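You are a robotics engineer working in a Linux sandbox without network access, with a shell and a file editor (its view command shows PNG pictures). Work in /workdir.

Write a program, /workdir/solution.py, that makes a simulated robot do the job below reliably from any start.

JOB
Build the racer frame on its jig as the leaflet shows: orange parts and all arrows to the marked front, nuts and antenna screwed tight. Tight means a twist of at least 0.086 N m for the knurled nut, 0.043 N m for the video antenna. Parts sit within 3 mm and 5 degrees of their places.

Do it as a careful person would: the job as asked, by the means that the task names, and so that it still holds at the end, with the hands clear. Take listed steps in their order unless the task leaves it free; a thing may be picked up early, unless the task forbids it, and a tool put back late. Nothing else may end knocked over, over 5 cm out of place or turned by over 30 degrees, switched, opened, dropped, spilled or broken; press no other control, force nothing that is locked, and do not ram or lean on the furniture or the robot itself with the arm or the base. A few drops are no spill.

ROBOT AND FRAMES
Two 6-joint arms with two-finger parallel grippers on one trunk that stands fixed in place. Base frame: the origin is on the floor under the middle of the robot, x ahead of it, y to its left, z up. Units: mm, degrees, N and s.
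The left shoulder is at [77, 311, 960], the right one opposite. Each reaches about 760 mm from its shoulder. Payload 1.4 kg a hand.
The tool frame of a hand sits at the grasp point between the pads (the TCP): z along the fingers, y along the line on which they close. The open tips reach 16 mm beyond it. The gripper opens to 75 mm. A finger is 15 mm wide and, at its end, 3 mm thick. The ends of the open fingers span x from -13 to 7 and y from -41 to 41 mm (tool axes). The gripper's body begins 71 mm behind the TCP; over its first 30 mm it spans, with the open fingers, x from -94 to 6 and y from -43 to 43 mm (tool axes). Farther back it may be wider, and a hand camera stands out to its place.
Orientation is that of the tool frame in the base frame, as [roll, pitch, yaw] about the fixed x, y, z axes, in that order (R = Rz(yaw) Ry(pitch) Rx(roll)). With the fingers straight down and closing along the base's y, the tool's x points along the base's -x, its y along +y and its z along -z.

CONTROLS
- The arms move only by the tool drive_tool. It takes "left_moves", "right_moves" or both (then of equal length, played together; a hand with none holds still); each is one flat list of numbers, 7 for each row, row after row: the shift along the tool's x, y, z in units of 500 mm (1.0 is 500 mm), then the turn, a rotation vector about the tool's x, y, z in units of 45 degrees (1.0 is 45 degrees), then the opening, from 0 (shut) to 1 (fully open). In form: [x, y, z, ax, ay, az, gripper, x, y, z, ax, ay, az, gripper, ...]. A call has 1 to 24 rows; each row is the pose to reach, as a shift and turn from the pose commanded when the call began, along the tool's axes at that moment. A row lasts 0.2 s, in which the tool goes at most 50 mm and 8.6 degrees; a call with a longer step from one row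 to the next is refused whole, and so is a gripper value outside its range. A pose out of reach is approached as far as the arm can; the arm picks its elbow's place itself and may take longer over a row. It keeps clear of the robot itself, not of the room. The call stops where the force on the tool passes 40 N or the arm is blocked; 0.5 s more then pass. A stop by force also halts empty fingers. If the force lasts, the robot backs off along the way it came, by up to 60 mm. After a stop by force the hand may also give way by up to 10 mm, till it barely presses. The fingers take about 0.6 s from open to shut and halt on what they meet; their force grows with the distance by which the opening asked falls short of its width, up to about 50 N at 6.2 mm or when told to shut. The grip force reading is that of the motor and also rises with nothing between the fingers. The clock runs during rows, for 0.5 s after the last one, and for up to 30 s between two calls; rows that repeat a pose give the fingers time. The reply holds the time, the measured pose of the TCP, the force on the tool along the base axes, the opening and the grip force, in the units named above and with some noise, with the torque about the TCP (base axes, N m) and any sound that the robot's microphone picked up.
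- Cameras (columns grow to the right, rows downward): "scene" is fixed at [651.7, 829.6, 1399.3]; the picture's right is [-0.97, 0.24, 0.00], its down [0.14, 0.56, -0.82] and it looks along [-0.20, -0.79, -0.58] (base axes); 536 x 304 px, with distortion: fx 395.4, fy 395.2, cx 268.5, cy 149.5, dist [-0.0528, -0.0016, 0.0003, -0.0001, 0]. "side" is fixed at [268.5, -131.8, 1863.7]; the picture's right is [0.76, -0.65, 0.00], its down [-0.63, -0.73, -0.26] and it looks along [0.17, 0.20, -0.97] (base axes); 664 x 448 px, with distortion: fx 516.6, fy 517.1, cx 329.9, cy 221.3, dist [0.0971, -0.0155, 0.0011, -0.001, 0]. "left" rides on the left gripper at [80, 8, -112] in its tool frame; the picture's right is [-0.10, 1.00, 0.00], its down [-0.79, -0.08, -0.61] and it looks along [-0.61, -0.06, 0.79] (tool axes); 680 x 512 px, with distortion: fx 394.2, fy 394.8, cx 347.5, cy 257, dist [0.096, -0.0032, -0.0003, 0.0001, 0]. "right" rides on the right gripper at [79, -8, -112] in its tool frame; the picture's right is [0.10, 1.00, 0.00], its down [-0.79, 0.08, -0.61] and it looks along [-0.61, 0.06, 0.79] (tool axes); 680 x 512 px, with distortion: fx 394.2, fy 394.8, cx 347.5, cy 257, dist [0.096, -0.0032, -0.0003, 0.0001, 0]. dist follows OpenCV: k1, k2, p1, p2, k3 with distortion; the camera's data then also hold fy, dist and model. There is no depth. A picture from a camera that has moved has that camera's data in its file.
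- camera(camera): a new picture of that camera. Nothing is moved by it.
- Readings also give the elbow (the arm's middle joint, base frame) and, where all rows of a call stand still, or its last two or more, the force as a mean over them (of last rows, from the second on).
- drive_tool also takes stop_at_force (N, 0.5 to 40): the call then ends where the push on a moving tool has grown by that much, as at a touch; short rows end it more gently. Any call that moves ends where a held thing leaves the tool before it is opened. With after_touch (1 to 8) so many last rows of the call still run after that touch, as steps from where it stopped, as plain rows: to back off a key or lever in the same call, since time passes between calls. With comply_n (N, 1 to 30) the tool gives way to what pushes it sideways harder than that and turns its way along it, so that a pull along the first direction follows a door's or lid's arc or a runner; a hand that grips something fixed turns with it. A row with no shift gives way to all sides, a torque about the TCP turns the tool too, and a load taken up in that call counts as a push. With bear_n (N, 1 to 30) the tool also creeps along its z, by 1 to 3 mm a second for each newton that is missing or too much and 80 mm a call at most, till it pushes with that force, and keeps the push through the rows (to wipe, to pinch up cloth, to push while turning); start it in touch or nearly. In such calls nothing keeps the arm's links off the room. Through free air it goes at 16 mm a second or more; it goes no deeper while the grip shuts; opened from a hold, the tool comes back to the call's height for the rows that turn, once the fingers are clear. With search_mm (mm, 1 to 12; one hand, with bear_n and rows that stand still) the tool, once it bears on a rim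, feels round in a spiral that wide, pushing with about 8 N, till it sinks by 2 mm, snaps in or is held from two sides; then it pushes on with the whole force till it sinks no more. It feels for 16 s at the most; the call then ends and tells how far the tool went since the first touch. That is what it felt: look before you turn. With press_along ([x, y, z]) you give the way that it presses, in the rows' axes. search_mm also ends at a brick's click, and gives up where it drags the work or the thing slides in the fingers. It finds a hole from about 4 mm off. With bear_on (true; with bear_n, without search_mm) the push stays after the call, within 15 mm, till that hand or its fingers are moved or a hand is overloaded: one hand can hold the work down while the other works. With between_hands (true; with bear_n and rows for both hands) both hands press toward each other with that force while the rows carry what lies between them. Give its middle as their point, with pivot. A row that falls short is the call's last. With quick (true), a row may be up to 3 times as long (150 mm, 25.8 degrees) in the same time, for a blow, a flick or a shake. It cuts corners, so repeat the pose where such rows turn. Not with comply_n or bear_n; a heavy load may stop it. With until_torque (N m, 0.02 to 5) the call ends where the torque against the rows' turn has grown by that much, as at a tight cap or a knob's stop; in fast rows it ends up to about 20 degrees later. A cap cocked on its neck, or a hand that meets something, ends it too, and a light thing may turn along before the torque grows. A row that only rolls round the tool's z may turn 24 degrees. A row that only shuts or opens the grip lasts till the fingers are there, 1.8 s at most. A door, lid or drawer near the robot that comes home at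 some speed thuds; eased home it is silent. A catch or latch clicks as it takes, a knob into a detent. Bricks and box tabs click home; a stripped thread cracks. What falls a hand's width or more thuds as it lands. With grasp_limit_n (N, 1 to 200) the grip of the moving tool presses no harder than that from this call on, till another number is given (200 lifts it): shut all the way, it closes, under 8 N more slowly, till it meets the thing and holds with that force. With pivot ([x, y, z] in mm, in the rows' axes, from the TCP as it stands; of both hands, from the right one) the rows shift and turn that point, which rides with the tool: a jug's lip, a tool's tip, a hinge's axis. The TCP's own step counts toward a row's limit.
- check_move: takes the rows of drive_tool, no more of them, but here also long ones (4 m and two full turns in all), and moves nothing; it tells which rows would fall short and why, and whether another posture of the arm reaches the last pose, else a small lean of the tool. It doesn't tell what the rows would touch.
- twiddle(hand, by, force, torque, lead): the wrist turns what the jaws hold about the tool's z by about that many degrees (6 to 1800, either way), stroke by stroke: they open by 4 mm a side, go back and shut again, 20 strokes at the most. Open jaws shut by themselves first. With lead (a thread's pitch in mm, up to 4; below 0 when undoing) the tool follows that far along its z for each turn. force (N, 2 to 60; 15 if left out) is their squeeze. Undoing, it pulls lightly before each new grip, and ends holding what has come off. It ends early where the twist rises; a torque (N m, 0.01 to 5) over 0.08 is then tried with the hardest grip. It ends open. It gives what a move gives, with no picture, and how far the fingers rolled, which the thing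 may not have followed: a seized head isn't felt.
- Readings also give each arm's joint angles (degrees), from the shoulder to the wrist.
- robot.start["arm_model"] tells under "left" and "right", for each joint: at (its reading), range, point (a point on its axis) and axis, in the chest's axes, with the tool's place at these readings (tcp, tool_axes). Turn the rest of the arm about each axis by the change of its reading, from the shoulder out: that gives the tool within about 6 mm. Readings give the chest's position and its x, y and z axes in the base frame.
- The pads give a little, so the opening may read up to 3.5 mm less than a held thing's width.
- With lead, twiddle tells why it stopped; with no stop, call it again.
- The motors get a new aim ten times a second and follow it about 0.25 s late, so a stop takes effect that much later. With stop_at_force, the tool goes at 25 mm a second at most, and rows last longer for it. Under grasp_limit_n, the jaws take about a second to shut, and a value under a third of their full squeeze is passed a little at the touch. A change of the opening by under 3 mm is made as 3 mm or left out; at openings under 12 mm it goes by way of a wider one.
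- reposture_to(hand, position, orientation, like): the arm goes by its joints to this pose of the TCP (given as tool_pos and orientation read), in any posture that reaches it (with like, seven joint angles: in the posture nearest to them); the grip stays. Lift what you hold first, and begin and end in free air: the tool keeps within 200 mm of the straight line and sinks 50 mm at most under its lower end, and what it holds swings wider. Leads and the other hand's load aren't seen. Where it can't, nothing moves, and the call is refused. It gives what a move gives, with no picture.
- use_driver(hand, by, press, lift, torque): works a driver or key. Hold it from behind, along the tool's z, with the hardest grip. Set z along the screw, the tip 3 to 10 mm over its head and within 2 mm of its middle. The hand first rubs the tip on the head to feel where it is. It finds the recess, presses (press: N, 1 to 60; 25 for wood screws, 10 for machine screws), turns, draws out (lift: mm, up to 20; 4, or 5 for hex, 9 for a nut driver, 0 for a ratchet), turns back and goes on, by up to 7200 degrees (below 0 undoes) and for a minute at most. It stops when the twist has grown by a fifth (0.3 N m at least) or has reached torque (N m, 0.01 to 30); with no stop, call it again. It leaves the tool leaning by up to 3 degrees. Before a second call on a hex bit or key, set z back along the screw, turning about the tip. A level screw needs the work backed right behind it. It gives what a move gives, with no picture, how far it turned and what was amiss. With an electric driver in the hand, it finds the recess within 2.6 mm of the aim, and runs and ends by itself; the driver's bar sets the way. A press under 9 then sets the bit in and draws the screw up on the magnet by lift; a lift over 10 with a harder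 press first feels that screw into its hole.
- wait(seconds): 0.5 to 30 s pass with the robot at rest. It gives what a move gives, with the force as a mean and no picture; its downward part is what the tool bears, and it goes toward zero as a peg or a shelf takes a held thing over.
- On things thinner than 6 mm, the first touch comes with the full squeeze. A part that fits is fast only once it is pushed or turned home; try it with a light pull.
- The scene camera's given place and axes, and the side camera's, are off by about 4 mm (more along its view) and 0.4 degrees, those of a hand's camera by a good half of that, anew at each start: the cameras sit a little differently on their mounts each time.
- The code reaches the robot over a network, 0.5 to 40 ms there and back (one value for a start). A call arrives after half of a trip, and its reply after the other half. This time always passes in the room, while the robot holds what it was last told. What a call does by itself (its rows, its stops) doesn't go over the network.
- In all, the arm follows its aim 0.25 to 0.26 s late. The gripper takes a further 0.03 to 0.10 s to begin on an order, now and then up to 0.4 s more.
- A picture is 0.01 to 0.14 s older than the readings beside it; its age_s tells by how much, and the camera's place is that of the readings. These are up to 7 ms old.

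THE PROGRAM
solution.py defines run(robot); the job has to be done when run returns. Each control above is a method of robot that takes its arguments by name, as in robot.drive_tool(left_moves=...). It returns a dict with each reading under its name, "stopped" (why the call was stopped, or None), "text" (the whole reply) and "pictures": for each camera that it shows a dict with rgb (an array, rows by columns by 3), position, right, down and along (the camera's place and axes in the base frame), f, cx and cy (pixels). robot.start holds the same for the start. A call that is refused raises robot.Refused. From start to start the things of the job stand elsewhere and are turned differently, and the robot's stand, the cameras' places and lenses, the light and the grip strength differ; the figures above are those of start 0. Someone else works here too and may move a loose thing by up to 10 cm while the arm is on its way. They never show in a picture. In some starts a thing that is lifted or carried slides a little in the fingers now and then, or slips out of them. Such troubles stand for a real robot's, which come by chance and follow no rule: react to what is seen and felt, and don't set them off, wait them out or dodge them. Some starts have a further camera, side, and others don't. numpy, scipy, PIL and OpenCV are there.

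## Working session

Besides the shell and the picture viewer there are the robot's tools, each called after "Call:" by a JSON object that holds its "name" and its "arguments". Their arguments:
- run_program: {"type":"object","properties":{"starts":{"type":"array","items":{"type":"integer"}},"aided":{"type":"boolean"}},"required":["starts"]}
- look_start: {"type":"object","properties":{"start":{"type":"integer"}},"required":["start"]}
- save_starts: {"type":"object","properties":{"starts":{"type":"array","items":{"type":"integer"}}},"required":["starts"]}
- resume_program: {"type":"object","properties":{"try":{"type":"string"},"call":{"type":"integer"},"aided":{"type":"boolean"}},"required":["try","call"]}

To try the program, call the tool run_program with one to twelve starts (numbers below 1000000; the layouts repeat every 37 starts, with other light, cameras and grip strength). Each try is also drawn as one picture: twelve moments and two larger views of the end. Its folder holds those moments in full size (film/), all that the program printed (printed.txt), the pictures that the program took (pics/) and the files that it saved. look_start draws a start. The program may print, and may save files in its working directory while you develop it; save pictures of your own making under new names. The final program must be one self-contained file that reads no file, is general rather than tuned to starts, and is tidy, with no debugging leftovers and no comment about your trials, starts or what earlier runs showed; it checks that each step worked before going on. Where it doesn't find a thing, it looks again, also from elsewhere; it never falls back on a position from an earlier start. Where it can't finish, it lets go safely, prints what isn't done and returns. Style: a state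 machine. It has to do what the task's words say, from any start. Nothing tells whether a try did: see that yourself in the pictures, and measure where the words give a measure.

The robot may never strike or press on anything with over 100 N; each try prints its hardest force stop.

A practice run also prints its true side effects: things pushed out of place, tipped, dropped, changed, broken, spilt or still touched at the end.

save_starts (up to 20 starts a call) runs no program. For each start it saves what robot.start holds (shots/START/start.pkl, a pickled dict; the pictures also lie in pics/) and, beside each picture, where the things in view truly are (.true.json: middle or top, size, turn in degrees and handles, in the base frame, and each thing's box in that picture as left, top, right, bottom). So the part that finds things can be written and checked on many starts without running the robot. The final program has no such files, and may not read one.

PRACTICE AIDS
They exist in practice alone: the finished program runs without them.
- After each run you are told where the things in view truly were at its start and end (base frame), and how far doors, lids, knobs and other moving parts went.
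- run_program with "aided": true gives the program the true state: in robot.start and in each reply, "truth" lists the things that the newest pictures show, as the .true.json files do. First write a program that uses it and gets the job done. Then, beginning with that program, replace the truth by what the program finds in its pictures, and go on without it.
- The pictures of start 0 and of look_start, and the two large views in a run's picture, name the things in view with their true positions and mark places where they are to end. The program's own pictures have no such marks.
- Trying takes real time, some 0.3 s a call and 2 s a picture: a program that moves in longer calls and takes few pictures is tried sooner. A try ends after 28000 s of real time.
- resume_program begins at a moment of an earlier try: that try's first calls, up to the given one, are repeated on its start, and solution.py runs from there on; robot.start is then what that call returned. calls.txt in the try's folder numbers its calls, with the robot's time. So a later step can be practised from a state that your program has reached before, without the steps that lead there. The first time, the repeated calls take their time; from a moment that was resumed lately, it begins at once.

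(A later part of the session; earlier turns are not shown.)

```bash
cd /workdir; cat > dev/base0.py <<'E'
import numpy as np, cv2, os, sys, pickle, time
from scipy.spatial.transform import Rotation as Rot
np.set_printoptions(precision=2,suppress=True,linewidth=200)
def rpy(a): return Rot.from_euler('xyz',a,degrees=True).as_matrix()
def Rz(a): return rpy([0,0,a])
def Ry(a): return rpy([0,a,0])
def Rx(a): return rpy([a,0,0])
DOWN=np.diag([-1.,1,-1])
class Arm:
    def __init__(s,robot,h):
        s.r=robot;s.h=h;s.last=robot.start;s.g=1.0
        s.cp,s.cR=s.pose()
    def pose(s):
        return np.array(s.last[s.h+'_tool_pos'],float),rpy(s.last[s.h+'_orientation'])
    def go(s,p=None,R=None,g=None,v=40,w=7,hold=1,**kw):
        p=s.cp if p is None else np.array(p,float); R=s.cR if R is None else R
        if g is not None: s.g=g
        d=s.cR.T@(p-s.cp); rv=Rot.from_matrix(s.cR.T@R).as_rotvec(degrees=True)
        n=int(max(1,np.ceil(np.linalg.norm(d)/v),np.ceil(np.linalg.norm(rv)/w)))
        if n>22:
            s.go(s.cp+(p-s.cp)/2,s.cR@Rot.from_rotvec(rv/2,degrees=True).as_matrix(),v=v,w=w,hold=0,**kw)
            return s.go(p,R,v=v,w=w,hold=hold,**kw)
        rows=[]
        for i in list(range(1,n+1))+[n]*hold:
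            rows+=list(d*i/n/500)+list(rv*i/n/45)+[s.g]
        s.last=s.r.drive_tool(**{s.h+'_moves':[float(x) for x in rows]},**kw)
        s.cp,s.cR=p,R
        return s.last
    def show(s,tag=''):
        p,R=s.pose()
        print(tag,s.h,'t',s.last['t'],'pos',p,'err',p-s.cp,'rerr',Rot.from_matrix(R@s.cR.T).as_rotvec(degrees=True),'F',s.last[s.h+'_force'],'w',s.last[s.h+'_gripper_width'],'stop',s.last['stopped'])
E
cat dev/base0.py > solution.py; cat >> solution.py <<'E'
def run(robot):
    print(os.getcwd(), os.listdir('.'), os.path.exists('/workdir/dev'), sys.version)
    print([a for a in dir(robot) if not a.startswith('_')])
    L=Arm(robot,'left');R=Arm(robot,'right')
    o=np.array([438,25,0.])
    r=R.go([330,-100,1000],DOWN@Ry(0));R.show(); print(r['text']); print(r.keys(), r['pictures'].keys())
    for y in (-100,0,100):
      for z,a,x in ((1000,-25,560),(920,-30,530),(850,-30,490)):
        R.go([x,y+25,z],Ry(a)@DOWN);R.show()
        t=time.time(); r=robot.camera(camera='right'); print(time.time()-t,r['t'] if 't' in r else r.keys())
    print(r['text'])
E
```

```text
(no output)
```

View /workdir/runs/003_start3/pics/000_side.png

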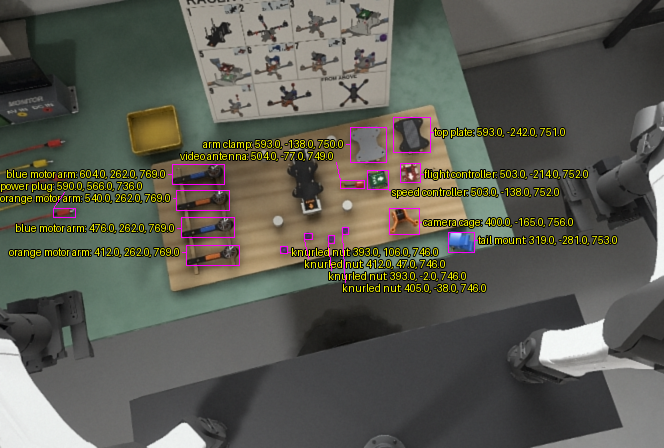

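Call:
{"name": "run_program", "arguments": {"starts": [21], "aided": true}}

```text
start 21: the program ran to its end; ended at 15 s after 19 calls; force stops 0; side effects: none; picture: runs/004_start21/film.png
truly, at the start (base frame, mm): orange motor arm middle [312.0, 262.0, 769.0], turned -90.0 degrees; orange motor arm middle [440.0, 262.0, 769.0], turned -90.0 degrees; blue motor arm middle [376.0, 262.0, 769.0], turned -90.0 degrees; blue motor arm middle [504.0, 262.0, 769.0], turned -90.0 degrees; arm clamp middle [493.0, -138.0, 750.0], turned -90.0 degrees; speed controller middle [403.0, -138.0, 752.0], turned 0.0 degrees; flight controller middle [403.0, -214.0, 752.0], turned -90.0 degrees; camera cage middle [271.0, -149.0, 756.0], turned 9.0 degrees; tail mount middle [262.0, -308.0, 760.0], turned -83.0 degrees; top plate middle [493.0, -242.0, 751.0], turned -90.0 degrees; knurled nut middle [291.0, 114.0, 746.0], turned 94.0 degrees; knurled nut middle [293.0, 52.0, 746.0], turned -90.0 degrees; knurled nut middle [309.0, 21.0, 746.0], turned -117.0 degrees; knurled nut middle [304.0, -45.0, 746.0], turned 51.0 degrees; video antenna middle [420.0, -257.0, 749.0], turned 152.0 degrees; bottom plate middle [438.0, 25.0, 781.0], turned -90.0 degrees
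truly, at the end (base frame, mm): orange motor arm middle [312.0, 262.0, 769.0], turned -90.0 degrees; orange motor arm middle [440.0, 262.0, 769.0], turned -90.0 degrees; blue motor arm middle [376.0, 262.0, 769.0], turned -90.0 degrees; blue motor arm middle [504.0, 262.0, 769.0], turned -90.0 degrees; arm clamp middle [493.0, -138.0, 750.0], turned -90.0 degrees; speed controller middle [403.0, -138.0, 752.0], turned 0.0 degrees; flight controller middle [403.0, -214.0, 752.0], turned -90.0 degrees; camera cage middle [271.0, -149.0, 756.0], turned 9.0 degrees; tail mount middle [262.0, -308.0, 760.0], turned -83.0 degrees; top plate middle [493.0, -242.0, 751.0], turned -90.0 degrees; knurled nut middle [291.0, 114.0, 746.0], turned 94.0 degrees; knurled nut middle [293.0, 52.0, 746.0], turned -90.0 degrees; knurled nut middle [309.0, 21.0, 746.0], turned -117.0 degrees; knurled nut middle [304.0, -45.0, 746.0], turned 51.0 degrees; video antenna middle [420.0, -257.0, 749.0], turned 152.0 degrees; bottom plate middle [438.0, 25.0, 781.0], turned -90.0 degrees
5, 89.7, 32.6]
right_elbow: [160.9, -235.0, 1204.0]
right joints allow a turn about the tool's z of: [80.0, -160.0]
chest position: [-0.0, 0.1, 959.8]
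chest axes: [[1.0, 0.0, 0.0], [0.0, 1.0, 0.0], [0.0, 0.0, 1.0]]
dict_keys(['stopped', 'text', 't', 'left_tool_pos', 'left_orientation', 'left_force', 'left_torque', 'left_gripper_width', 'left_gripper_force', 'left_joint angles', 'left_elbow', 'right_tool_pos', 'right_orientation', 'right_force', 'right_torque', 'right_gripper_width', 'right_gripper_force', 'right_joint angles', 'right_elbow', "right joints allow a turn about the tool's z of", 'chest position', 'chest axes', 'truth', 'pictures']) dict_keys([])
 right t 4.3 pos [ 481.4  -83.4 1003.4] err [-78.6  -8.4   3.4] rerr [0.57 7.5  0.02] F [2.7, 0.9, -0.3] w 75.2 stop None
1.19024658203125 dict_keys(['stopped', 'text', 'taken', 'truth', 'pictures'])
 right t 5.7 pos [436.6 -87.2 915.5] err [-93.4 -12.2  -4.5] rerr [-0.3   9.    0.27] F [-0.9, -0.2, -1.1] w 75.2 stop None
1.5124611854553223 dict_keys(['stopped', 'text', 'taken', 'truth', 'pictures'])
 right t 7.1 pos [390.2 -85.  857.4] err [-99.8 -10.    7.4] rerr [0.07 8.3  0.34] F [2.7, 1.1, -0.1] w 75.2 stop None
1.4108657836914062 dict_keys(['stopped', 'text', 'taken', 'truth', 'pictures'])
 right t 8.7 pos [459.6  -9.7 959.3] err [-100.4  -34.7  -40.7] rerr [-1.16  8.09  0.07] F [1.0, 1.5, 0.1] w 75.2 stop None
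1.176569938659668 dict_keys(['stopped', 'text', 'taken', 'truth', 'pictures'])
 right t 10.1 pos [415.1 -12.7 881.7] err [-114.9  -37.7  -38.3] rerr [-0.93  8.2  -0.04] F [0.3, -1.1, -1.4] w 75.2 stop None
1.2540383338928223 dict_keys(['stopped', 'text', 'taken', 'truth', 'pictures'])
 right t 11.5 pos [374.1  -6.2 825.9] err [-115.9  -31.2  -24.1] rerr [0.17 7.1  0.19] F [0.8, 0.7, -1.0] w 75.2 stop None
1.7872650623321533 dict_keys(['stopped', 'text', 'taken', 'truth', 'pictures'])
 right t 13.1 pos [431.9  60.7 925.8] err [-128.1  -64.3  -74.2] rerr [-0.2   5.6   0.22] F [0.9, 1.8, -0.3] w 75.2 stop None
1.245854377746582 dict_keys(['stopped', 'text', 'taken', 'truth', 'pictures'])
 right t 14.2 pos [412.   61.4 877.2] err [-118.   -63.6  -42.8] rerr [1.19 6.89 0.08] F [-1.8, -2.4, -1.0] w 75.2 stop None
1.3667116165161133 dict_keys(['stopped', 'text', 'taken', 'truth', 'pictures'])
 right t 15.0 pos [411.2  61.  878.8] err [-78.8 -64.   28.8] rerr [1.01 7.   0.09] F [-0.8, -0.9, -0.2] w 75.2 stop None
1.325364589691162 dict_keys(['stopped', 'text', 'taken', 'truth', 'pictures'])
taken
```

```bash
cd /workdir; ls runs/004_start21 runs/004_start21/pics; head -c 2500 runs/004_start21/printed.txt; cat runs/004_start21/calls.txt | cut -c1-300 | head -12
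```

```text
runs/004_start21:
calls.txt
film
film.png
pics
printed.txt
solution.py

runs/004_start21/pics:
000_left.json
000_left.png
000_right.json
000_right.png
000_scene.json
000_scene.png
000_side.json
000_side.png
003_right.json
003_right.png
006_right.json
006_right.png
008_right.json
008_right.png
010_right.json
010_right.png
012_right.json
012_right.png
015_right.json
015_right.png
017_right.json
017_right.png
019_right.json
019_right.png
021_right.json
021_right.png
/workdir/runs/004_start21 ['.link', 'solution.py', 'printed.txt', 'pics'] True 3.13.15 (main, Aug  5 2026, 12:25:43) [GCC 15.3.0]
['Refused', 'start']
 right t 2.8 pos [ 327.3  -99.  1001.1] err [-2.7  1.   1.1] rerr [0.4 0.  0.1] F [0.9, 0.1, -0.2] w 75.2 stop None
t: 2.8
left_tool_pos: [341.6, 199.4, 974.3]
left_orientation: [179.7, 0.0, -179.9]
left_force: [-0.1, 0.4, -0.2]
left_torque: [0.0, -0.03, 0.0]
left_gripper_width: 75.2
left_gripper_force: 0.0
left_joint angles: [17.3, 15.1, 0.0, 88.7, 76.3, 90.3, 17.4]
left_elbow: [145.1, 273.9, 1215.0]
right_tool_pos: [327.3, -99.0, 1001.1]
right_orientation: [179.6, 0.0, -179.9]
right_force: [0.9, 0.1, -0.2]
right_torque: [0.03, 0.02, -0.01]
right_gripper_width: 75.2
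right_gripper_force: 0.0
right_joint angles: [32.7, 22.3, 0.0, 73.0, 84.5, 89.7, 32.6]
right_elbow: [160.9, -235.0, 1204.0]
right joints allow a turn about the tool's z of: [80.0, -160.0]
chest position: [-0.0, 0.1, 959.8]
chest axes: [[1.0, 0.0, 0.0], [0.0, 1.0, 0.0], [0.0, 0.0, 1.0]]
dict_keys(['stopped', 'text', 't', 'left_tool_pos', 'left_orientation', 'left_force', 'left_torque', 'left_gripper_width', 'left_gripper_force', 'left_joint angles', 'left_elbow', 'right_tool_pos', 'right_orientation', 'right_force', 'right_torque', 'right_gripper_width', 'right_gripper_force', 'right_joint angles', 'right_elbow', "right joints allow a turn about the tool's z of", 'chest position', 'chest axes', 'truth', 'pictures']) dict_keys([])
 right t 4.3 pos [ 481.4  -83.4 1003.4] err [-78.6  -8.4   3.4] rerr [0.57 7.5  0.02] F [2.7, 0.9, -0.3] w 75.2 stop None
1.19024658203125 dict_keys(['stopped', 'text', 'taken', 'truth', 'pictures'])
 right t 5.7 pos [436.6 -87.2 915.5] err [-93.4 -12.2  -4.5] rerr [-0.3   9.    0.27] F [-0.9, -0.2, -1.1] w 75.2 stop None
1.5124611854553223 dict_keys(['stopped', 'text', 'taken', 'truth', 'pictures'])
 right t 7.1 pos [390.2 -85.  857.4] err [-99.8 -10.    7.4] rerr [0.07 8.3  0.34] F [2.7, 1.1, -0.1] w 75.2 stop None
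1.4108657836914062 dict_keys(['stopped', 'text', 'taken', 'truth', 'pictures'])
 right t 8.7 pos [459.6  -9.7 959.3] err [-100.4  -34.7  -40.7] rerr [-1.16  8.09  0.07] F [1.0, 1.5, 0.1] w 75.2 stop None
1.176569938659668 dict_keys(['stopped', 'text', 'taken', 'truth', 'pictures'])
 right t 10.1 pos [415.1 -12.7 881.7] err [-114.9  -37.7  -38.3] rerr [-0.93  8.2  -0.04] F [0.3, -1.1, -1.4] w 75.2 stop None
1.2540383338928223 dict_keys(['stopped', 'text', 'taken', 'truth', 'pictures'])
 right t 11.5 pos [374.1 2.8 s drive_tool
2 4.3 s drive_tool
3 4.4 s camera
4 5.7 s drive_tool
5 5.8 s camera
6 7.1 s drive_tool
7 7.1 s camera
8 8.7 s drive_tool
9 8.7 s camera
10 10.1 s drive_tool
11 10.1 s camera
12 11.5 s drive_tool
```

View /workdir/runs/004_start21/film.png

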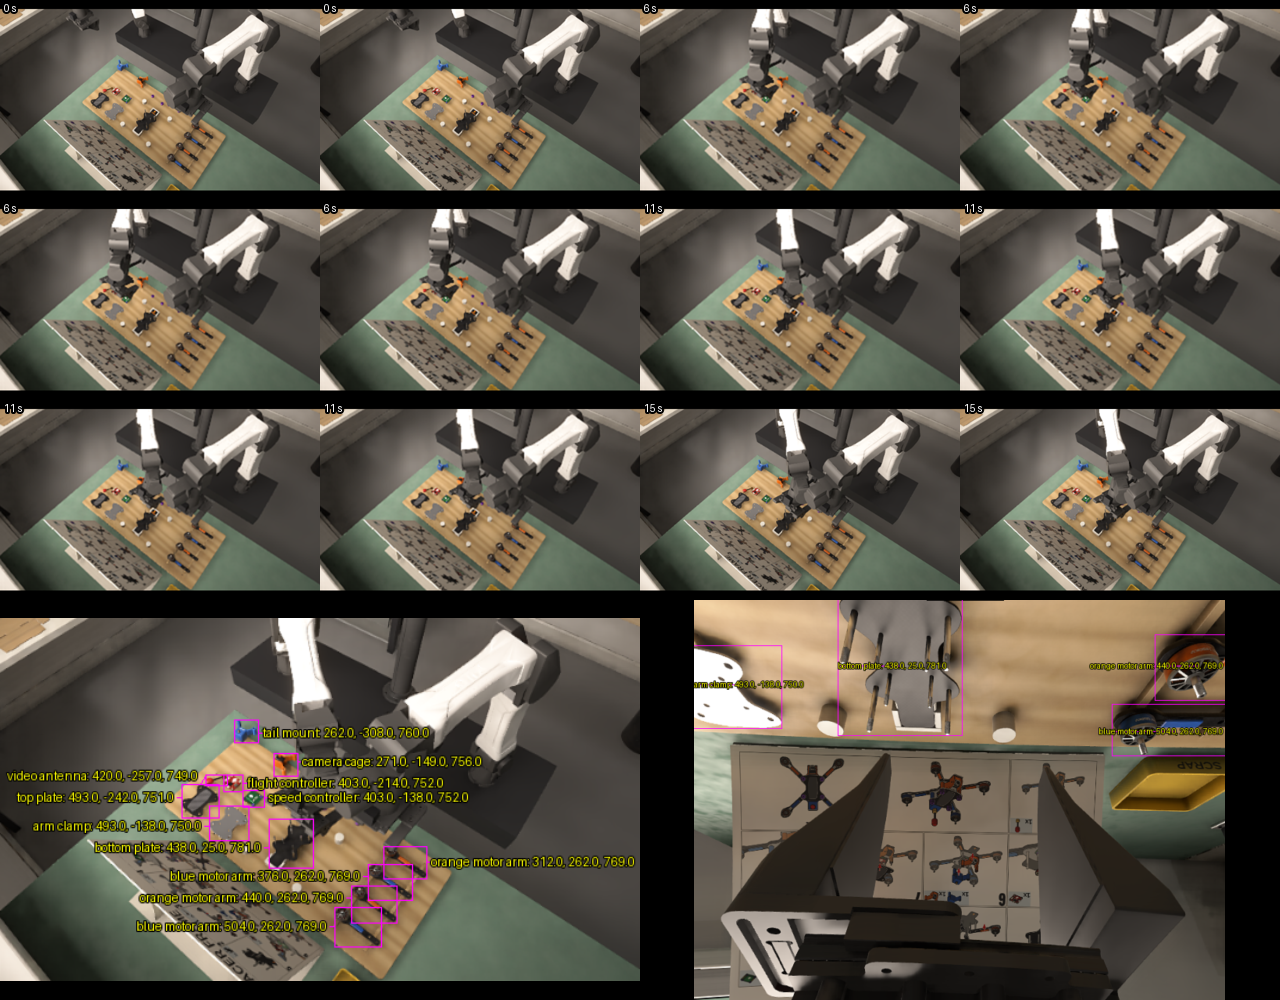

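```bash
cd /workdir; python3 -c "
import cv2,numpy as np
ims=[cv2.imread(f'runs/004_start21/pics/{n}_right.png')[::-1,::-1] for n in ('003','010','017','008')]
cv2.imwrite('view/m.png',np.vstack([np.hstack(ims[i:i+2]) for i in range(0,4,2)]))
"
```

```text
(no output)
```

View /workdir/view/m.png

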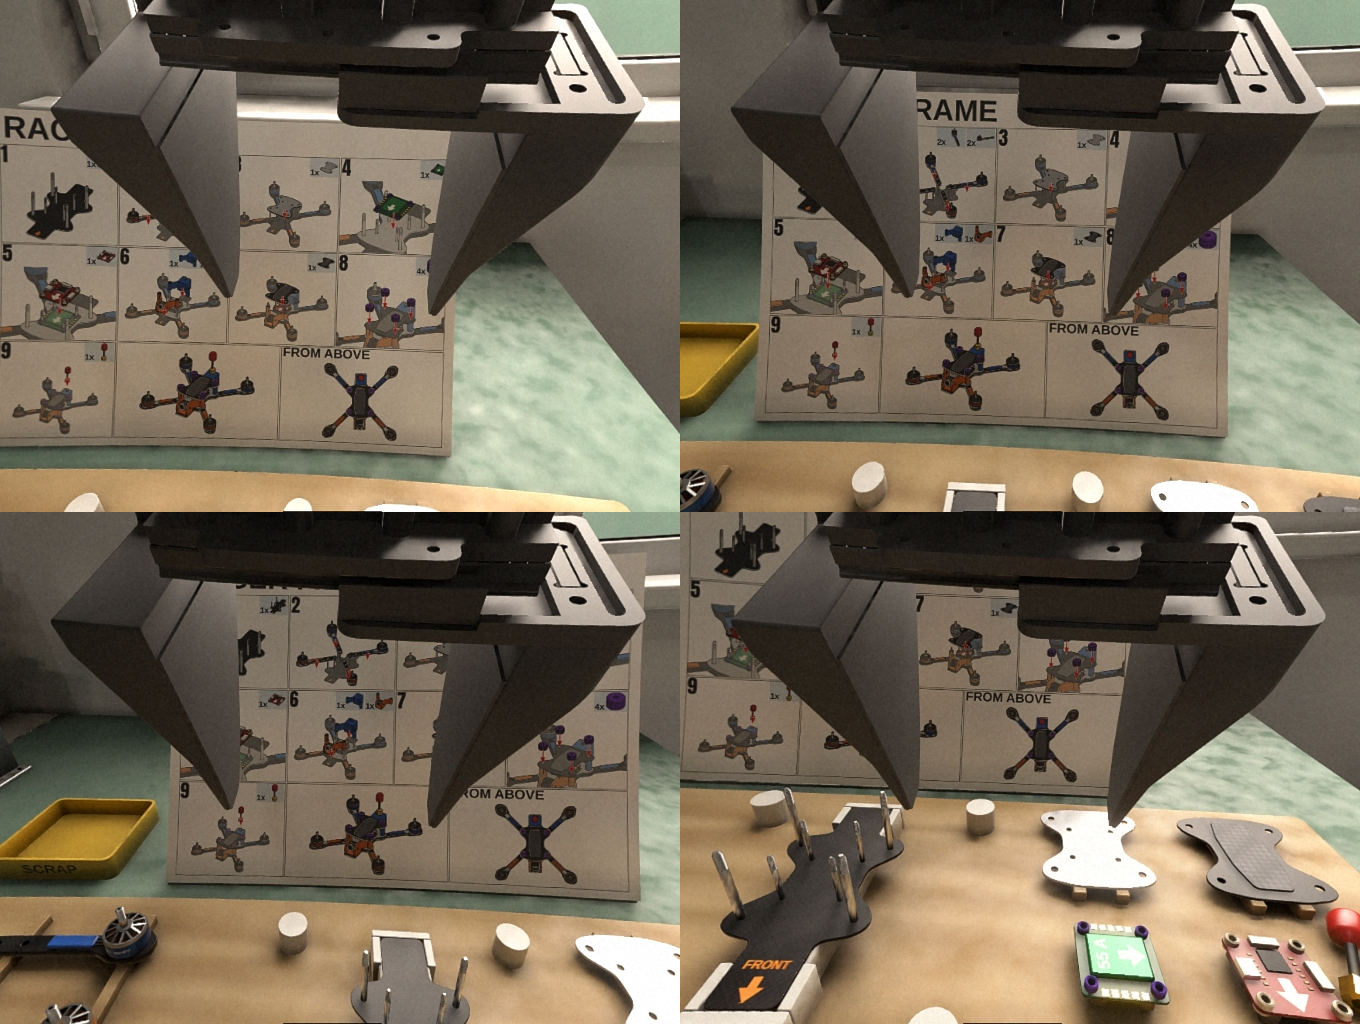

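```bash
cd /workdir; cat > dev/kin0.py <<'E'
import numpy as np,pickle
from base0 import *
class Kin:
    def __init__(s,start,h):
        m=start['arm_model'][h]; idx=[0,1,3,4,5,6]
        s.idx=idx
        s.at=np.array(m['at'])[idx]; s.rng=np.array(m['range'])[idx]
        C=np.array(start['chest axes']).T; c=np.array(start['chest position'])
        s.pt=np.array(m['point'])[idx]@C.T+c; s.ax=np.array(m['axis'])[idx]@C.T
        s.ax/=np.linalg.norm(s.ax,axis=1)[:,None]
        s.tcp=C@np.array(m['tcp'])+c; s.R=Rot.from_matrix(C@np.array(m['tool_axes']).T).as_matrix()
    def fk(s,q,full=False):
        R=np.eye(3);t=np.zeros(3);P=[];A=[]
        for i in range(6):
            P.append(R@s.pt[i]+t);A.append(R@s.ax[i])
            Ri=cv2.Rodrigues(s.ax[i]*np.radians(q[i]-s.at[i]))[0]
            t=t+R@(s.pt[i]-Ri@s.pt[i]);R=R@Ri
        if full: return R@s.tcp+t,R@s.R,np.array(P),np.array(A)
        return R@s.tcp+t,R@s.R
    def ik(s,p,R,q0=None,it=60,margin=0):
        q=s.at.copy() if q0 is None else np.array(q0,float)
        for k in range(it):
            pp,RR,P,A=s.fk(q,True)
            e=np.r_[p-pp,200*cv2.Rodrigues(R@RR.T)[0].ravel()]
            if np.linalg.norm(e)<0.05: break
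            J=np.vstack([np.cross(A,pp-P).T,200*A.T])
            dq=np.degrees(np.linalg.solve(J.T@J+20*np.eye(6),J.T@e))
            dq*=min(1,20/np.abs(dq).max())
            q=np.clip(q+dq,s.rng[:,0]+margin,s.rng[:,1]-margin)
        return q,np.linalg.norm(e)
if __name__=='__main__':
    for n in range(37):
        st=pickle.load(open(f'shots/{n}/start.pkl','rb'))
        print(n,st['left_tool_pos'],st['right_tool_pos'],end=' | ' if n%2==0 else '\n')
    print()
    st=pickle.load(open('shots/0/start.pkl','rb'))
    K=Kin(st,'right')
    for z in (770,850):
      for tilt in (0,10,20,30,40,50,60):
        ok=[]
        for r in range(100,800,5):
            q,e=K.ik(np.array([60+r,-300,z]),Ry(-tilt)@DOWN,margin=2)
            if e<1: ok.append(r);qq=q
        print(z,tilt,min(ok),max(ok),qq)
E
PYTHONPATH=dev python3 dev/kin0.py
```

```text
Traceback (most recent call last):
  File "/workdir/dev/kin0.py", line 2, in <module>
    from base0 import *
  File "/workdir/dev/base0.py", line 1, in <module>
    import numpy as np, cv2, os, sys, pickle, time
ModuleNotFoundError: No module named 'cv2'
```

```bash
cd /workdir; echo $PYTHONPATH; python3 dev/kin0.py
```

```text
0 [260.2, 467.0, 973.9] [264.7, -461.3, 973.2] | 1 [289.7, 416.8, 971.5] [321.6, -228.9, 974.7]
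2 [322.0, 94.1, 974.1] [322.4, -227.9, 974.6] | 3 [257.5, 462.9, 1001.3] [262.4, -459.3, 972.7]
4 [297.3, 150.6, 995.2] [315.7, -110.0, 974.7] | 5 [288.6, 422.5, 975.1] [225.5, -494.6, 1001.4]
6 [298.3, 403.3, 973.1] [210.3, -512.6, 974.7] | 7 [260.1, 467.2, 973.1] [316.6, -108.4, 974.6]
8 [274.8, 446.3, 973.3] [247.1, -479.5, 1002.2] | 9 [274.7, 447.8, 973.5] [248.6, -477.7, 1012.0]
10 [295.3, 410.5, 994.8] [298.0, -258.2, 974.5] | 11 [259.0, 464.9, 972.9] [265.0, -462.1, 973.4]
12 [258.7, 467.4, 973.5] [265.8, -459.3, 973.3] | 13 [287.5, 424.2, 973.0] [231.4, -501.1, 974.2]
14 [274.3, 447.8, 973.1] [248.9, -477.1, 972.3] | 15 [271.2, 38.8, 975.2] [301.9, -254.0, 1032.0]
16 [266.7, 61.5, 974.7] [328.7, -217.6, 974.5] | 17 [299.7, 395.8, 973.1] [294.2, -260.3, 974.6]
18 [306.7, 131.1, 974.9] [247.5, -480.6, 1032.4] | 19 [289.7, 418.8, 981.6] [365.3, -205.0, 974.0]
20 [260.0, 466.0, 973.7] [264.7, -461.3, 975.3] | 21 [341.5, 199.2, 974.3] [267.1, -458.5, 972.7]
22 [273.4, 445.6, 1007.9] [248.6, -478.5, 972.8] | 23 [277.0, 443.6, 972.6] [346.9, -191.8, 974.6]
24 [290.6, 165.4, 1024.9] [296.9, -154.7, 974.2] | 25 [286.7, 423.1, 973.5] [229.7, -499.2, 973.8]
26 [296.2, 408.5, 972.8] [214.7, -511.1, 974.5] | 27 [293.9, 158.4, 1026.6] [263.5, -457.5, 1011.8]
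28 [258.7, 466.9, 974.2] [265.9, -461.1, 973.1] | 29 [276.1, 444.7, 973.2] [246.5, -480.9, 972.7]
30 [289.4, 419.8, 972.4] [340.6, -198.4, 974.0] | 31 [241.6, 483.1, 973.1] [279.1, -437.9, 974.0]
32 [269.9, 34.3, 975.5] [315.6, -237.0, 1017.3] | 33 [260.5, 464.8, 977.6] [265.4, -460.6, 973.6]
34 [264.7, 63.8, 975.0] [325.2, -223.5, 1007.5] | 35 [275.7, 442.7, 1020.1] [340.0, -201.3, 974.4]
36 [272.8, 443.6, 972.0] [247.6, -478.8, 972.1] | 
770 0 100 490 [-0.01 83.33 15.96 80.7  90.    0.01]
770 10 100 530 [-0.01 78.95 23.97 67.08 90.01  0.01]
770 20 140 575 [-0.01 84.34 13.78 61.87 90.01  0.01]
770 30 190 615 [-0.01 80.56 23.91 45.53 90.01  0.01]
770 40 235 655 [-0.01 82.77 23.45 33.78 90.01  0.  ]
770 50 270 690 [-0.01 84.85 24.7  20.45 90.01  0.  ]
770 60 310 720 [-0.01 88.95 23.14  7.91 90.01  0.  ]
850 0 100 470 [-0.01 66.96 30.65 82.39 90.    0.01]
850 10 100 515 [-0.01 69.79 24.14 76.07 90.01  0.01]
850 20 100 560 [-0.01 72.85 18.77 68.38 90.01  0.01]
850 30 100 605 [-0.01 76.55 13.78 59.59 90.01  0.01]
850 40 120 645 [-0.01 73.58 23.85 42.57 90.01  0.01]
850 50 230 685 [-0.01 77.14 22.2  30.66 90.01  0.  ]
850 60 290 720 [-0.01 82.28 18.58 19.14 90.01  0.  ]
```

```bash
cd /workdir; cat > dev/lib0.py <<'E'
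from base0 import *
from kin0 import Kin
def ori(yaw,tilt,roll=0): return Rz(yaw)@Ry(-tilt)@Rx(roll)@DOWN
LOG=[]
class Arm2:
    def __init__(s,robot,h):
        s.r=robot;s.h=h;s.last=robot.start;s.g=1.0;s.K=Kin(pickle.load(open('/workdir/shots/0/start.pkl','rb')),h)
    def pose(s):
        return np.array(s.last[s.h+'_tool_pos'],float),rpy(s.last[s.h+'_orientation'])
    def q(s): return np.array(s.last[s.h+'_joint angles'])[s.K.idx]
    def go(s,p=None,R=None,g=None,v=40,w=7,hold=1,**kw):
        cp,cR=s.pose()
        p=cp if p is None else np.array(p,float); R=cR if R is None else R
        s.tp,s.tR=p,R
        if g is not None: s.g=g
        d=cR.T@(p-cp); rv=Rot.from_matrix(cR.T@R).as_rotvec(degrees=True)
        n=int(max(1,np.ceil(np.linalg.norm(d)/v),np.ceil(np.linalg.norm(rv)/w)))
        if n>21:
            s.go(cp+(p-cp)/2,cR@Rot.from_rotvec(rv/2,degrees=True).as_matrix(),v=v,w=w,hold=0,**kw)
            return s.go(p,R,v=v,w=w,hold=hold,**kw)
        rows=[]
        for i in list(range(1,n+1))+[n]*hold:
            rows+=list(d*i/n/500)+list(rv*i/n/45)+[s.g]
        s.last=s.r.drive_tool(**{s.h+'_moves':[float(x) for x in rows]},**kw)
        return s.last
    def show(s,tag=''):
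        p,R=s.pose()
        print(tag,s.h,'t',s.last['t'],'pos',p,'err',p-s.tp,'rerr',Rot.from_matrix(R@s.tR.T).as_rotvec(degrees=True),'F',s.last[s.h+'_force'],'w',s.last[s.h+'_gripper_width'],'stop',s.last['stopped'])
    def snap(s,cam=None,tag=''):
        r=s.r.camera(camera=cam or s.h)
        pic=r['pictures'][cam or s.h]
        LOG.append(dict(pic=pic,cam=cam or s.h,tag=tag,truth=r.get('truth'),read={k:v for k,v in s.last.items() if k not in('pictures','text','truth')}))
        pickle.dump(LOG[-1],open(f'v{len(LOG)-1:03d}.pkl','wb'))
        return pic
    def view(s,p,R,tag=''):
        q,e=s.K.ik(np.array(p,float),R,margin=2)
        if e>1: print('unreach',tag,p);return
        s.go(p,R,hold=2);s.show(f'{len(LOG)} '+tag);return s.snap(tag=tag)
E
cat > solution.py <<'E'
import sys; sys.path.insert(0,'/workdir/dev')
from lib0 import *
def run(robot):
    L=Arm2(robot,'left');R=Arm2(robot,'right')
    L.go([260,470,980],DOWN);R.go([330,-300,980],DOWN)
    for y,yaw in ((-130,0),(-30,10),(50,20)):
      for z,a,x in ((1040,65,610),(960,65,610),(880,55,590)):
        R.view([x,y,z],ori(yaw,a),'leaf')
    R.go([400,-200,980],ori(0,20));R.go([260,-470,980],DOWN)
    L.go([400,200,980],ori(0,20))
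    for y,yaw in ((170,0),(70,-10)):
      for z,a,x in ((1040,65,620),(960,65,620),(880,55,590)):
        L.view([x,y,z],ori(yaw,a),'leaf')
E
```

```text
(no output)
```

Call:
{"name": "run_program", "arguments": {"starts": [21]}}

```text
start 21: the program ran to its end; ended at 39 s after 35 calls; force stops 0; side effects: none; picture: runs/005_start21/film.png
truly, at the start (base frame, mm): orange motor arm middle [312.0, 262.0, 769.0], turned -90.0 degrees; orange motor arm middle [440.0, 262.0, 769.0], turned -90.0 degrees; blue motor arm middle [376.0, 262.0, 769.0], turned -90.0 degrees; blue motor arm middle [504.0, 262.0, 769.0], turned -90.0 degrees; arm clamp middle [493.0, -138.0, 750.0], turned -90.0 degrees; speed controller middle [403.0, -138.0, 752.0], turned 0.0 degrees; flight controller middle [403.0, -214.0, 752.0], turned -90.0 degrees; camera cage middle [271.0, -149.0, 756.0], turned 9.0 degrees; tail mount middle [262.0, -308.0, 760.0], turned -83.0 degrees; top plate middle [493.0, -242.0, 751.0], turned -90.0 degrees; knurled nut middle [291.0, 114.0, 746.0], turned 94.0 degrees; knurled nut middle [293.0, 52.0, 746.0], turned -90.0 degrees; knurled nut middle [309.0, 21.0, 746.0], turned -117.0 degrees; knurled nut middle [304.0, -45.0, 746.0], turned 51.0 degrees; video antenna middle [420.0, -257.0, 749.0], turned 152.0 degrees; bottom plate middle [438.0, 25.0, 781.0], turned -90.0 degrees
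truly, at the end (base frame, mm): orange motor arm middle [312.0, 262.0, 769.0], turned -90.0 degrees; orange motor arm middle [440.0, 262.0, 769.0], turned -90.0 degrees; blue motor arm middle [376.0, 262.0, 769.0], turned -90.0 degrees; blue motor arm middle [504.0, 262.0, 769.0], turned -90.0 degrees; arm clamp middle [493.0, -138.0, 750.0], turned -90.0 degrees; speed controller middle [403.0, -138.0, 752.0], turned 0.0 degrees; flight controller middle [403.0, -214.0, 752.0], turned -90.0 degrees; camera cage middle [271.0, -149.0, 756.0], turned 9.0 degrees; tail mount middle [262.0, -308.0, 760.0], turned -83.0 degrees; top plate middle [493.0, -242.0, 751.0], turned -90.0 degrees; knurled nut middle [291.0, 114.0, 746.0], turned 94.0 degrees; knurled nut middle [293.0, 52.0, 746.0], turned -90.0 degrees; knurled nut middle [309.0, 21.0, 746.0], turned -117.0 degrees; knurled nut middle [304.0, -45.0, 746.0], turned 51.0 degrees; video antenna middle [420.0, -257.0, 749.0], turned 152.0 degrees; frame leaflet middle [679.0, 25.0, 863.0], turned -89.0 degrees
0 leaf right t 7.1 pos [ 610.7 -131.4 1039.7] err [ 0.7 -1.4 -0.3] rerr [ 0.34 -0.   -0.27] F [0.0, -0.2, -0.6] w 75.2 stop None
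1 leaf right t 8.5 pos [ 610.  -130.9  961.2] err [ 0.  -0.9  1.2] rerr [-0.04  0.   -0.29] F [0.4, 0.1, 0.5] w 75.2 stop None
2 leaf right t 10.1 pos [ 590.2 -131.5  880.9] err [ 0.2 -1.5  0.9] rerr [-0.57 -0.2   0.08] F [0.7, 1.0, 0.0] w 75.2 stop None
3 leaf right t 12.0 pos [ 609.2  -31.  1041.5] err [-0.8 -1.   1.5] rerr [ 0.59 -0.21  0.18] F [-1.5, -0.7, -1.1] w 75.2 stop None
4 leaf right t 13.8 pos [610.9 -31.4 958.3] err [ 0.9 -1.4 -1.7] rerr [-0.11  0.39  0.01] F [2.0, 1.1, 0.6] w 75.2 stop None
5 leaf right t 15.4 pos [590.1 -29.2 882.3] err [0.1 0.8 2.3] rerr [-0.19 -0.24 -0.13] F [-0.3, -0.8, 0.6] w 75.2 stop None
6 leaf right t 17.4 pos [ 609.3   48.8 1040.4] err [-0.7 -1.2  0.4] rerr [ 0.58 -0.01 -0.32] F [-0.8, -0.3, -0.7] w 75.2 stop None
7 leaf right t 19.0 pos [610.3  49.9 959.2] err [ 0.3 -0.1 -0.8] rerr [-0.25  0.44 -0.18] F [-0.5, 0.3, 0.2] w 75.2 stop None
8 leaf right t 20.6 pos [590.3  49.6 878.7] err [ 0.3 -0.4 -1.3] rerr [-0.38 -0.14  0.43] F [-0.9, 0.1, 1.5] w 75.2 stop None
9 leaf left t 30.2 pos [ 619.5  169.3 1041.1] err [-0.5 -0.7  1.1] rerr [-0.08 -0.    0.12] F [-1.1, -0.7, 0.3] w 75.2 stop None
10 leaf left t 31.7 pos [621.  171.4 962.1] err [1.  1.4 2.1] rerr [-0.17 -0.3   0.24] F [0.5, -0.5, 0.4] w 75.2 stop None
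11 leaf left t 33.3 pos [591.9 171.7 880.3] err [1.9 1.7 0.3] rerr [ 0.06 -0.3  -0.02] F [0.6, 0.2, 0.6] w 75.2 stop None
12 leaf left t 35.3 pos [ 619.2   69.2 1040.1] err [-0.8 -0.8  0.1] rerr [-0.05  0.21 -0.08] F [-0.5, 0.0, -0.2] w 75.2 stop None
13 leaf left t 36.9 pos [619.3  69.3 960.5] err [-0.7 -0.7  0.5] rerr [ 0.11 -0.12  0.07] F [-0.2, 1.0, 0.8] w 75.2 stop None
14 leaf left t 38.6 pos [589.9  71.5 878.4] err [-0.1  1.5 -1.6] rerr [ 0.13  0.08 -0.04] F [-1.5, 1.2, 1.1] w 75.2 stop None
```

```bash
cd /workdir; cat > dev/mont.py <<'E'
import sys,pickle,cv2,numpy as np,glob
# usage: mont.py run cols scale crop(x0,y0,x1,y1 or -) idx...
run=glob.glob(f'/workdir/runs/{sys.argv[1]}*')[0]; cols=int(sys.argv[2]); sc=float(sys.argv[3]); crop=sys.argv[4]
ims=[]
for a in sys.argv[5:]:
    c=crop
    if ':' in a: a,c=a.split(':')
    v=pickle.load(open(f'{run}/v{int(a):03d}.pkl','rb'))
    im=np.ascontiguousarray(v['pic']['rgb'][::-1,::-1,::-1])
    if c!='-':
        x0,y0,x1,y1=map(int,c.split(',')); im=im[y0:y1,x0:x1]
    im=cv2.resize(im,None,fx=sc,fy=sc,interpolation=cv2.INTER_CUBIC if sc>1 else cv2.INTER_AREA)
    cv2.putText(im,f"{a} {v.get('tag','')}",(3,14),0,0.45,(0,255,255),1); ims.append(im)
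H=max(i.shape[0] for i in ims);W=max(i.shape[1] for i in ims)
ims=[cv2.copyMakeBorder(i,0,H-i.shape[0],0,W-i.shape[1],0) for i in ims]
while len(ims)%cols: ims.append(ims[0]*0)
cv2.imwrite('/workdir/view/m.png',np.vstack([np.hstack(ims[i:i+cols]) for i in range(0,len(ims),cols)]))
E
python3 dev/mont.py 005 3 0.75 0,110,680,512 0 1 2 3 4 5 6 7 8 12 13 14
```

```text
(no output)
```

View /workdir/view/m.png

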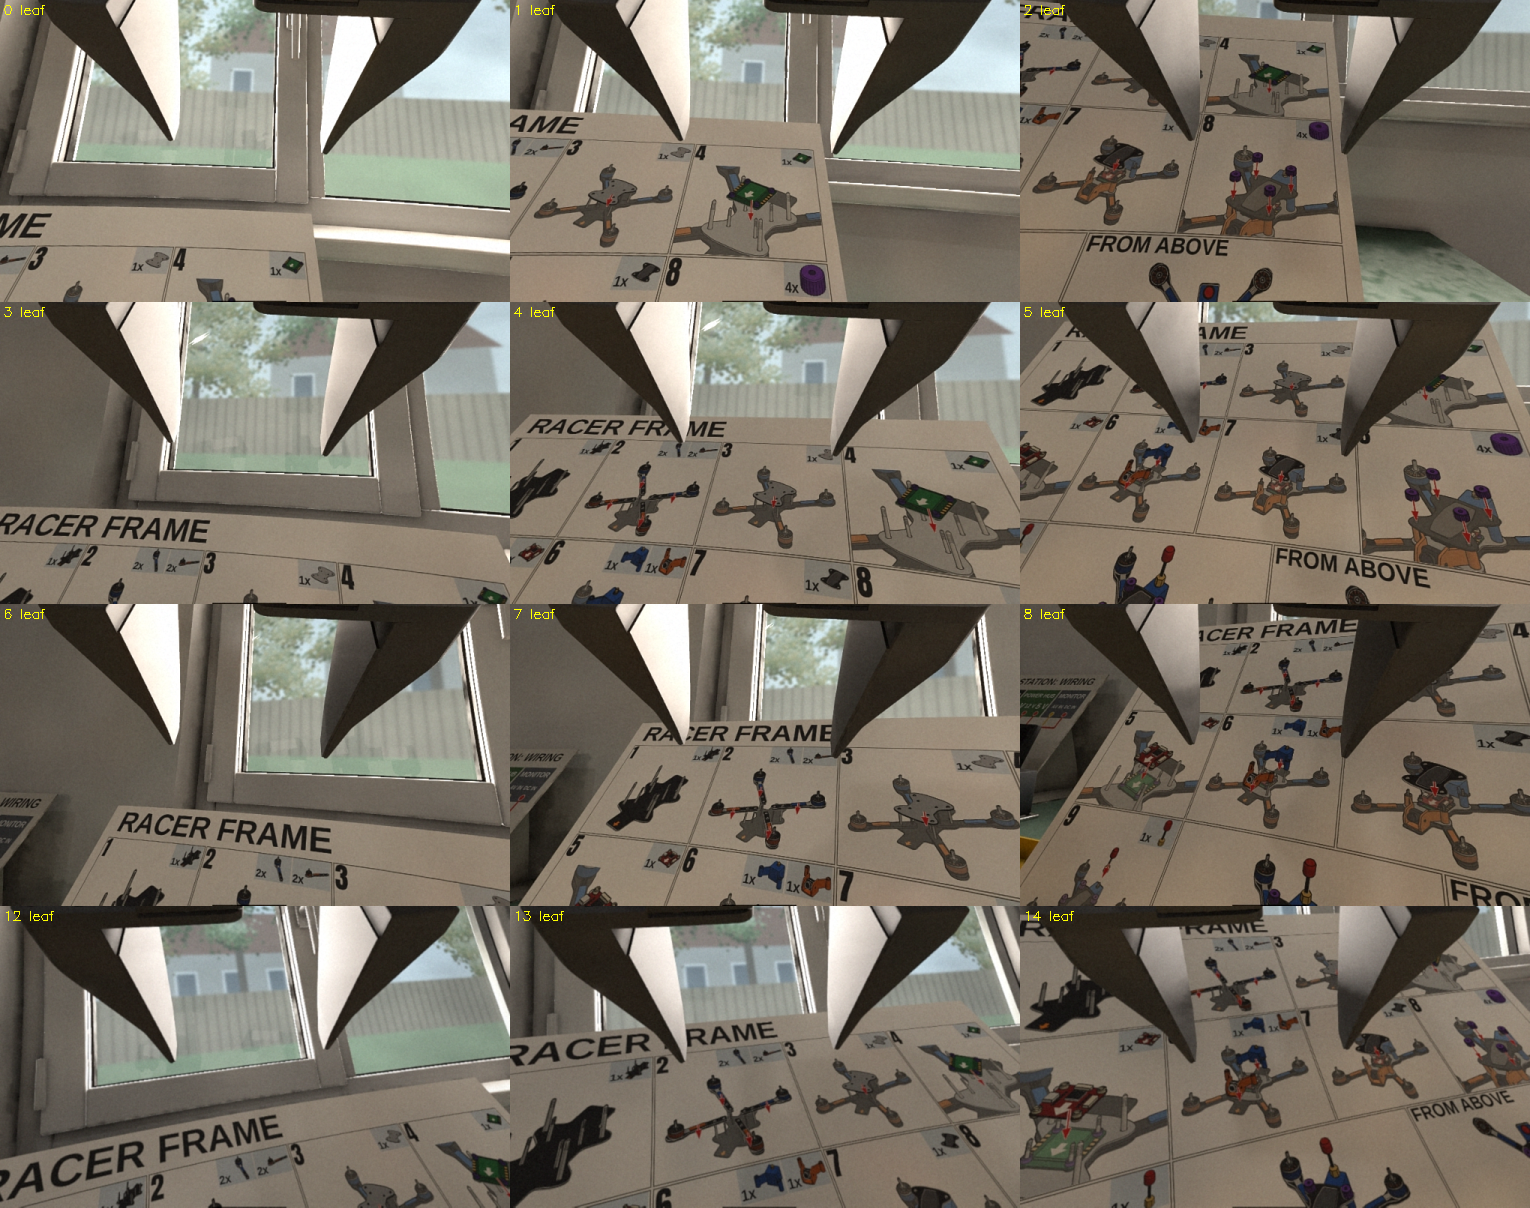

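```bash
cd /workdir; cat > solution.py <<'E'
import sys; sys.path.insert(0,'/workdir/dev')
from lib0 import *
def run(robot):
    L=Arm2(robot,'left');R=Arm2(robot,'right')
    o=np.array([438,25,0.])
    L.go([260,470,980],DOWN);R.go([330,-300,980],DOWN)
    R.view([530,-90,880],ori(0,20),'leaf')
    R.view([560,10,850],ori(0,30),'leaf')
    R.go([500,0,900],ori(0,20))
    for yaw,t in ((0,0),(45,0),(90,0),(0,-20),(-30,0),(0,25)):
        R.view(o+ori(yaw,t)@[-20,0,0]+[0,0,835],ori(yaw,t),'jig')
    for name,p in (('esc',(-35,-163,790)),('fc',(-35,-239,790)),('clamp',(55,-163,790)),('top',(55,-267,790)),('ant',(-18,-282,790)),('cage',(-167,-174,800)),('tail',(-176,-333,805)),('nut',(-134,-70,775))):
        for yaw,t in ((0,0),(80,0),(-60,0),(0,-25),(0,25))+(((-110,0),(120,0)) if name in('cage','tail') else ()):
            R.go(R.pose()[0]*[1,1,0]+[0,0,850]) if R.pose()[0][2]<800 and 0 else 0
            R.view(o+p+ori(yaw,t)@[-25,0,0]+[0,0,10*(t>0)],ori(yaw,t),name)
        R.go(o+p+[0,0,70],ori(0,0))
    R.go([260,-470,980],DOWN)
    L.go([400,250,900],ori(0,0))
    for name,p in (('arm',(2,237,815)),('root',(2,275,800))):
        for yaw,t in ((0,0),(-80,0),(60,0),(0,-25),(0,25)):
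            L.view(o+p+ori(yaw,t)@[-25,0,0]+[0,0,20*(t>0)],ori(yaw,t),name)
E
```

```text
(no output)
```

Call:
{"name": "run_program", "arguments": {"starts": [21], "aided": true}}

```text
start 21: the program ran to its end; ended at 186 s after 113 calls; force stops 0; side effects: none; picture: runs/006_start21/film.png
truly, at the start (base frame, mm): orange motor arm middle [312.0, 262.0, 769.0], turned -90.0 degrees; orange motor arm middle [440.0, 262.0, 769.0], turned -90.0 degrees; blue motor arm middle [376.0, 262.0, 769.0], turned -90.0 degrees; blue motor arm middle [504.0, 262.0, 769.0], turned -90.0 degrees; arm clamp middle [493.0, -138.0, 750.0], turned -90.0 degrees; speed controller middle [403.0, -138.0, 752.0], turned 0.0 degrees; flight controller middle [403.0, -214.0, 752.0], turned -90.0 degrees; camera cage middle [271.0, -149.0, 756.0], turned 9.0 degrees; tail mount middle [262.0, -308.0, 760.0], turned -83.0 degrees; top plate middle [493.0, -242.0, 751.0], turned -90.0 degrees; knurled nut middle [291.0, 114.0, 746.0], turned 94.0 degrees; knurled nut middle [293.0, 52.0, 746.0], turned -90.0 degrees; knurled nut middle [309.0, 21.0, 746.0], turned -117.0 degrees; knurled nut middle [304.0, -45.0, 746.0], turned 51.0 degrees; video antenna middle [420.0, -257.0, 749.0], turned 152.0 degrees; bottom plate middle [438.0, 25.0, 781.0], turned -90.0 degrees
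truly, at the end (base frame, mm): orange motor arm middle [312.0, 262.0, 769.0], turned -90.0 degrees; orange motor arm middle [440.0, 262.0, 769.0], turned -90.0 degrees; blue motor arm middle [376.0, 262.0, 769.0], turned -90.0 degrees; blue motor arm middle [504.0, 262.0, 769.0], turned -90.0 degrees; arm clamp middle [493.0, -138.0, 750.0], turned -90.0 degrees; speed controller middle [403.0, -138.0, 752.0], turned 0.0 degrees; flight controller middle [403.0, -214.0, 752.0], turned -90.0 degrees; camera cage middle [271.0, -149.0, 756.0], turned 9.0 degrees; tail mount middle [262.0, -308.0, 760.0], turned -83.0 degrees; top plate middle [493.0, -242.0, 751.0], turned -90.0 degrees; knurled nut middle [291.0, 114.0, 746.0], turned 94.0 degrees; knurled nut middle [293.0, 52.0, 746.0], turned -90.0 degrees; knurled nut middle [309.0, 21.0, 746.0], turned -117.0 degrees; knurled nut middle [304.0, -45.0, 746.0], turned 51.0 degrees; video antenna middle [421.0, -256.0, 749.0], turned 77.0 degrees; scrap tray middle [638.0, 340.0, 742.0], turned -90.0 degrees
-283.3  803.1] err [-1.44  0.08 -1.9 ] rerr [0.38 0.44 0.1 ] F [1.0, -0.5, -0.1] w 75.2 stop None
32 tail right t 121.9 pos [ 275.7 -328.9  805.3] err [1.2  0.75 0.3 ] rerr [ 0.19 -0.12  0.5 ] F [0.1, 0.1, 0.4] w 75.2 stop None
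33 tail right t 124.9 pos [ 284.8 -308.5  795.2] err [ 0.14 -0.5   0.77] rerr [-0.09 -0.3  -0.56] F [-0.7, -0.7, -0.6] w 75.2 stop None
34 tail right t 127.5 pos [ 284.4 -308.4  824.7] err [-0.26 -0.4  -0.87] rerr [-0.18  0.1   0.02] F [-0.4, -0.2, 0.0] w 75.2 stop None
35 tail right t 131.6 pos [ 253.9 -331.8  805.5] err [ 0.45 -0.31  0.5 ] rerr [-0.32  0.01  0.4 ] F [0.3, -0.7, -0.4] w 75.2 stop None
36 tail right t 132.4 pos [ 253.7 -331.4  805.3] err [  4.2  -45.05   0.3 ] rerr [ -0.03   0.37 129.5 ] F [1.5, -0.2, 0.6] w 75.2 stop None
37 nut right t 138.9 pos [327.2 -42.1 776.6] err [-1.8  2.9  1.6] rerr [0.8 0.  0.5] F [0.9, -0.8, -0.3] w 75.2 stop None
38 nut right t 142.3 pos [309.6 -22.9 773.5] err [ 1.26 -2.52 -1.5 ] rerr [-0.92 -0.04 -0.5 ] F [0.6, -0.3, -1.2] w 75.2 stop None
39 nut right t 147.3 pos [314.3 -63.9 775.6] err [-2.2   2.75  0.6 ] rerr [0.81 0.59 0.9 ] F [0.6, 0.4, 0.4] w 75.2 stop None
40 nut right t 150.3 pos [333.2 -55.  776.5] err [  6.54 -10.    12.07] rerr [-1.56 -0.77 -1.29] F [0.1, -2.9, 3.2] w 74.4 stop None
41 nut right t 152.8 pos [322.5 -37.9 783.6] err [ -4.16   7.1  -11.97] rerr [1.   0.1  0.66] F [1.0, 0.5, -2.0] w 75.2 stop None
42 arm left t 161.3 pos [465.1 260.6 816.6] err [ 0.1 -1.4  1.6] rerr [-0.3 -0.2  0.2] F [-1.4, -0.3, -0.9] w 75.2 stop None
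43 arm left t 164.7 pos [445.2 239.  811.6] err [ 0.86  1.62 -3.4 ] rerr [0.38 0.17 0.1 ] F [0.2, 1.3, -0.2] w 75.2 stop None
44 arm left t 169.7 pos [452.7 282.1 815.1] err [ 0.2  -1.55  0.1 ] rerr [-0.11  0.41 -0.5 ] F [-0.1, 0.1, 0.7] w 75.2 stop None
unreach arm [462.66 262.   804.43]
45 arm left t 172.7 pos [463.  263.  845.9] err [0.34 1.   0.33] rerr [ 0.36 -0.2   0.57] F [0.8, -1.1, -1.5] w 75.2 stop None
46 root left t 174.5 pos [464.3 299.4 802.9] err [-0.7 -0.6  2.9] rerr [-0.2 -0.4 -0.3] F [-0.3, 0.0, -0.1] w 75.2 stop None
47 root left t 177.9 pos [444.9 275.9 796.9] err [ 0.56  0.52 -3.1 ] rerr [0.03 0.41 0.4 ] F [0.3, -0.2, 0.2] w 75.2 stop None
48 root left t 182.8 pos [452.2 320.  800.5] err [-0.3  -1.65  0.5 ] rerr [-0.05 -0.09 -0.8 ] F [-0.3, -0.8, 0.1] w 75.2 stop None
unreach root [462.66 300.   789.43]
49 root left t 185.8 pos [463.2 302.1 830.6] err [0.54 2.1  0.03] rerr [0.27 0.1  0.83] F [0.9, 0.1, 0.0] w 75.2 stop None
```

```bash
cd /workdir; python3 dev/mont.py 006 2 1.1 0,130,680,512 0 1 2 3 4 7; grep -c unreach runs/006*/printed.txt; grep -v unre runs/006*/printed.txt | cut -d' ' -f1,2 | tr '\n' ';'
```

```text
12
0 leaf;1 leaf;2 jig;3 esc;4 esc;5 esc;6 esc;7 fc;8 fc;9 fc;10 fc;11 fc;12 clamp;13 clamp;14 clamp;15 clamp;16 top;17 top;18 top;19 top;20 ant;21 ant;22 ant;23 ant;24 cage;25 cage;26 cage;27 cage;28 cage;29 cage;30 tail;31 tail;32 tail;33 tail;34 tail;35 tail;36 tail;37 nut;38 nut;39 nut;40 nut;41 nut;42 arm;43 arm;44 arm;45 arm;46 root;47 root;48 root;49 root;
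```

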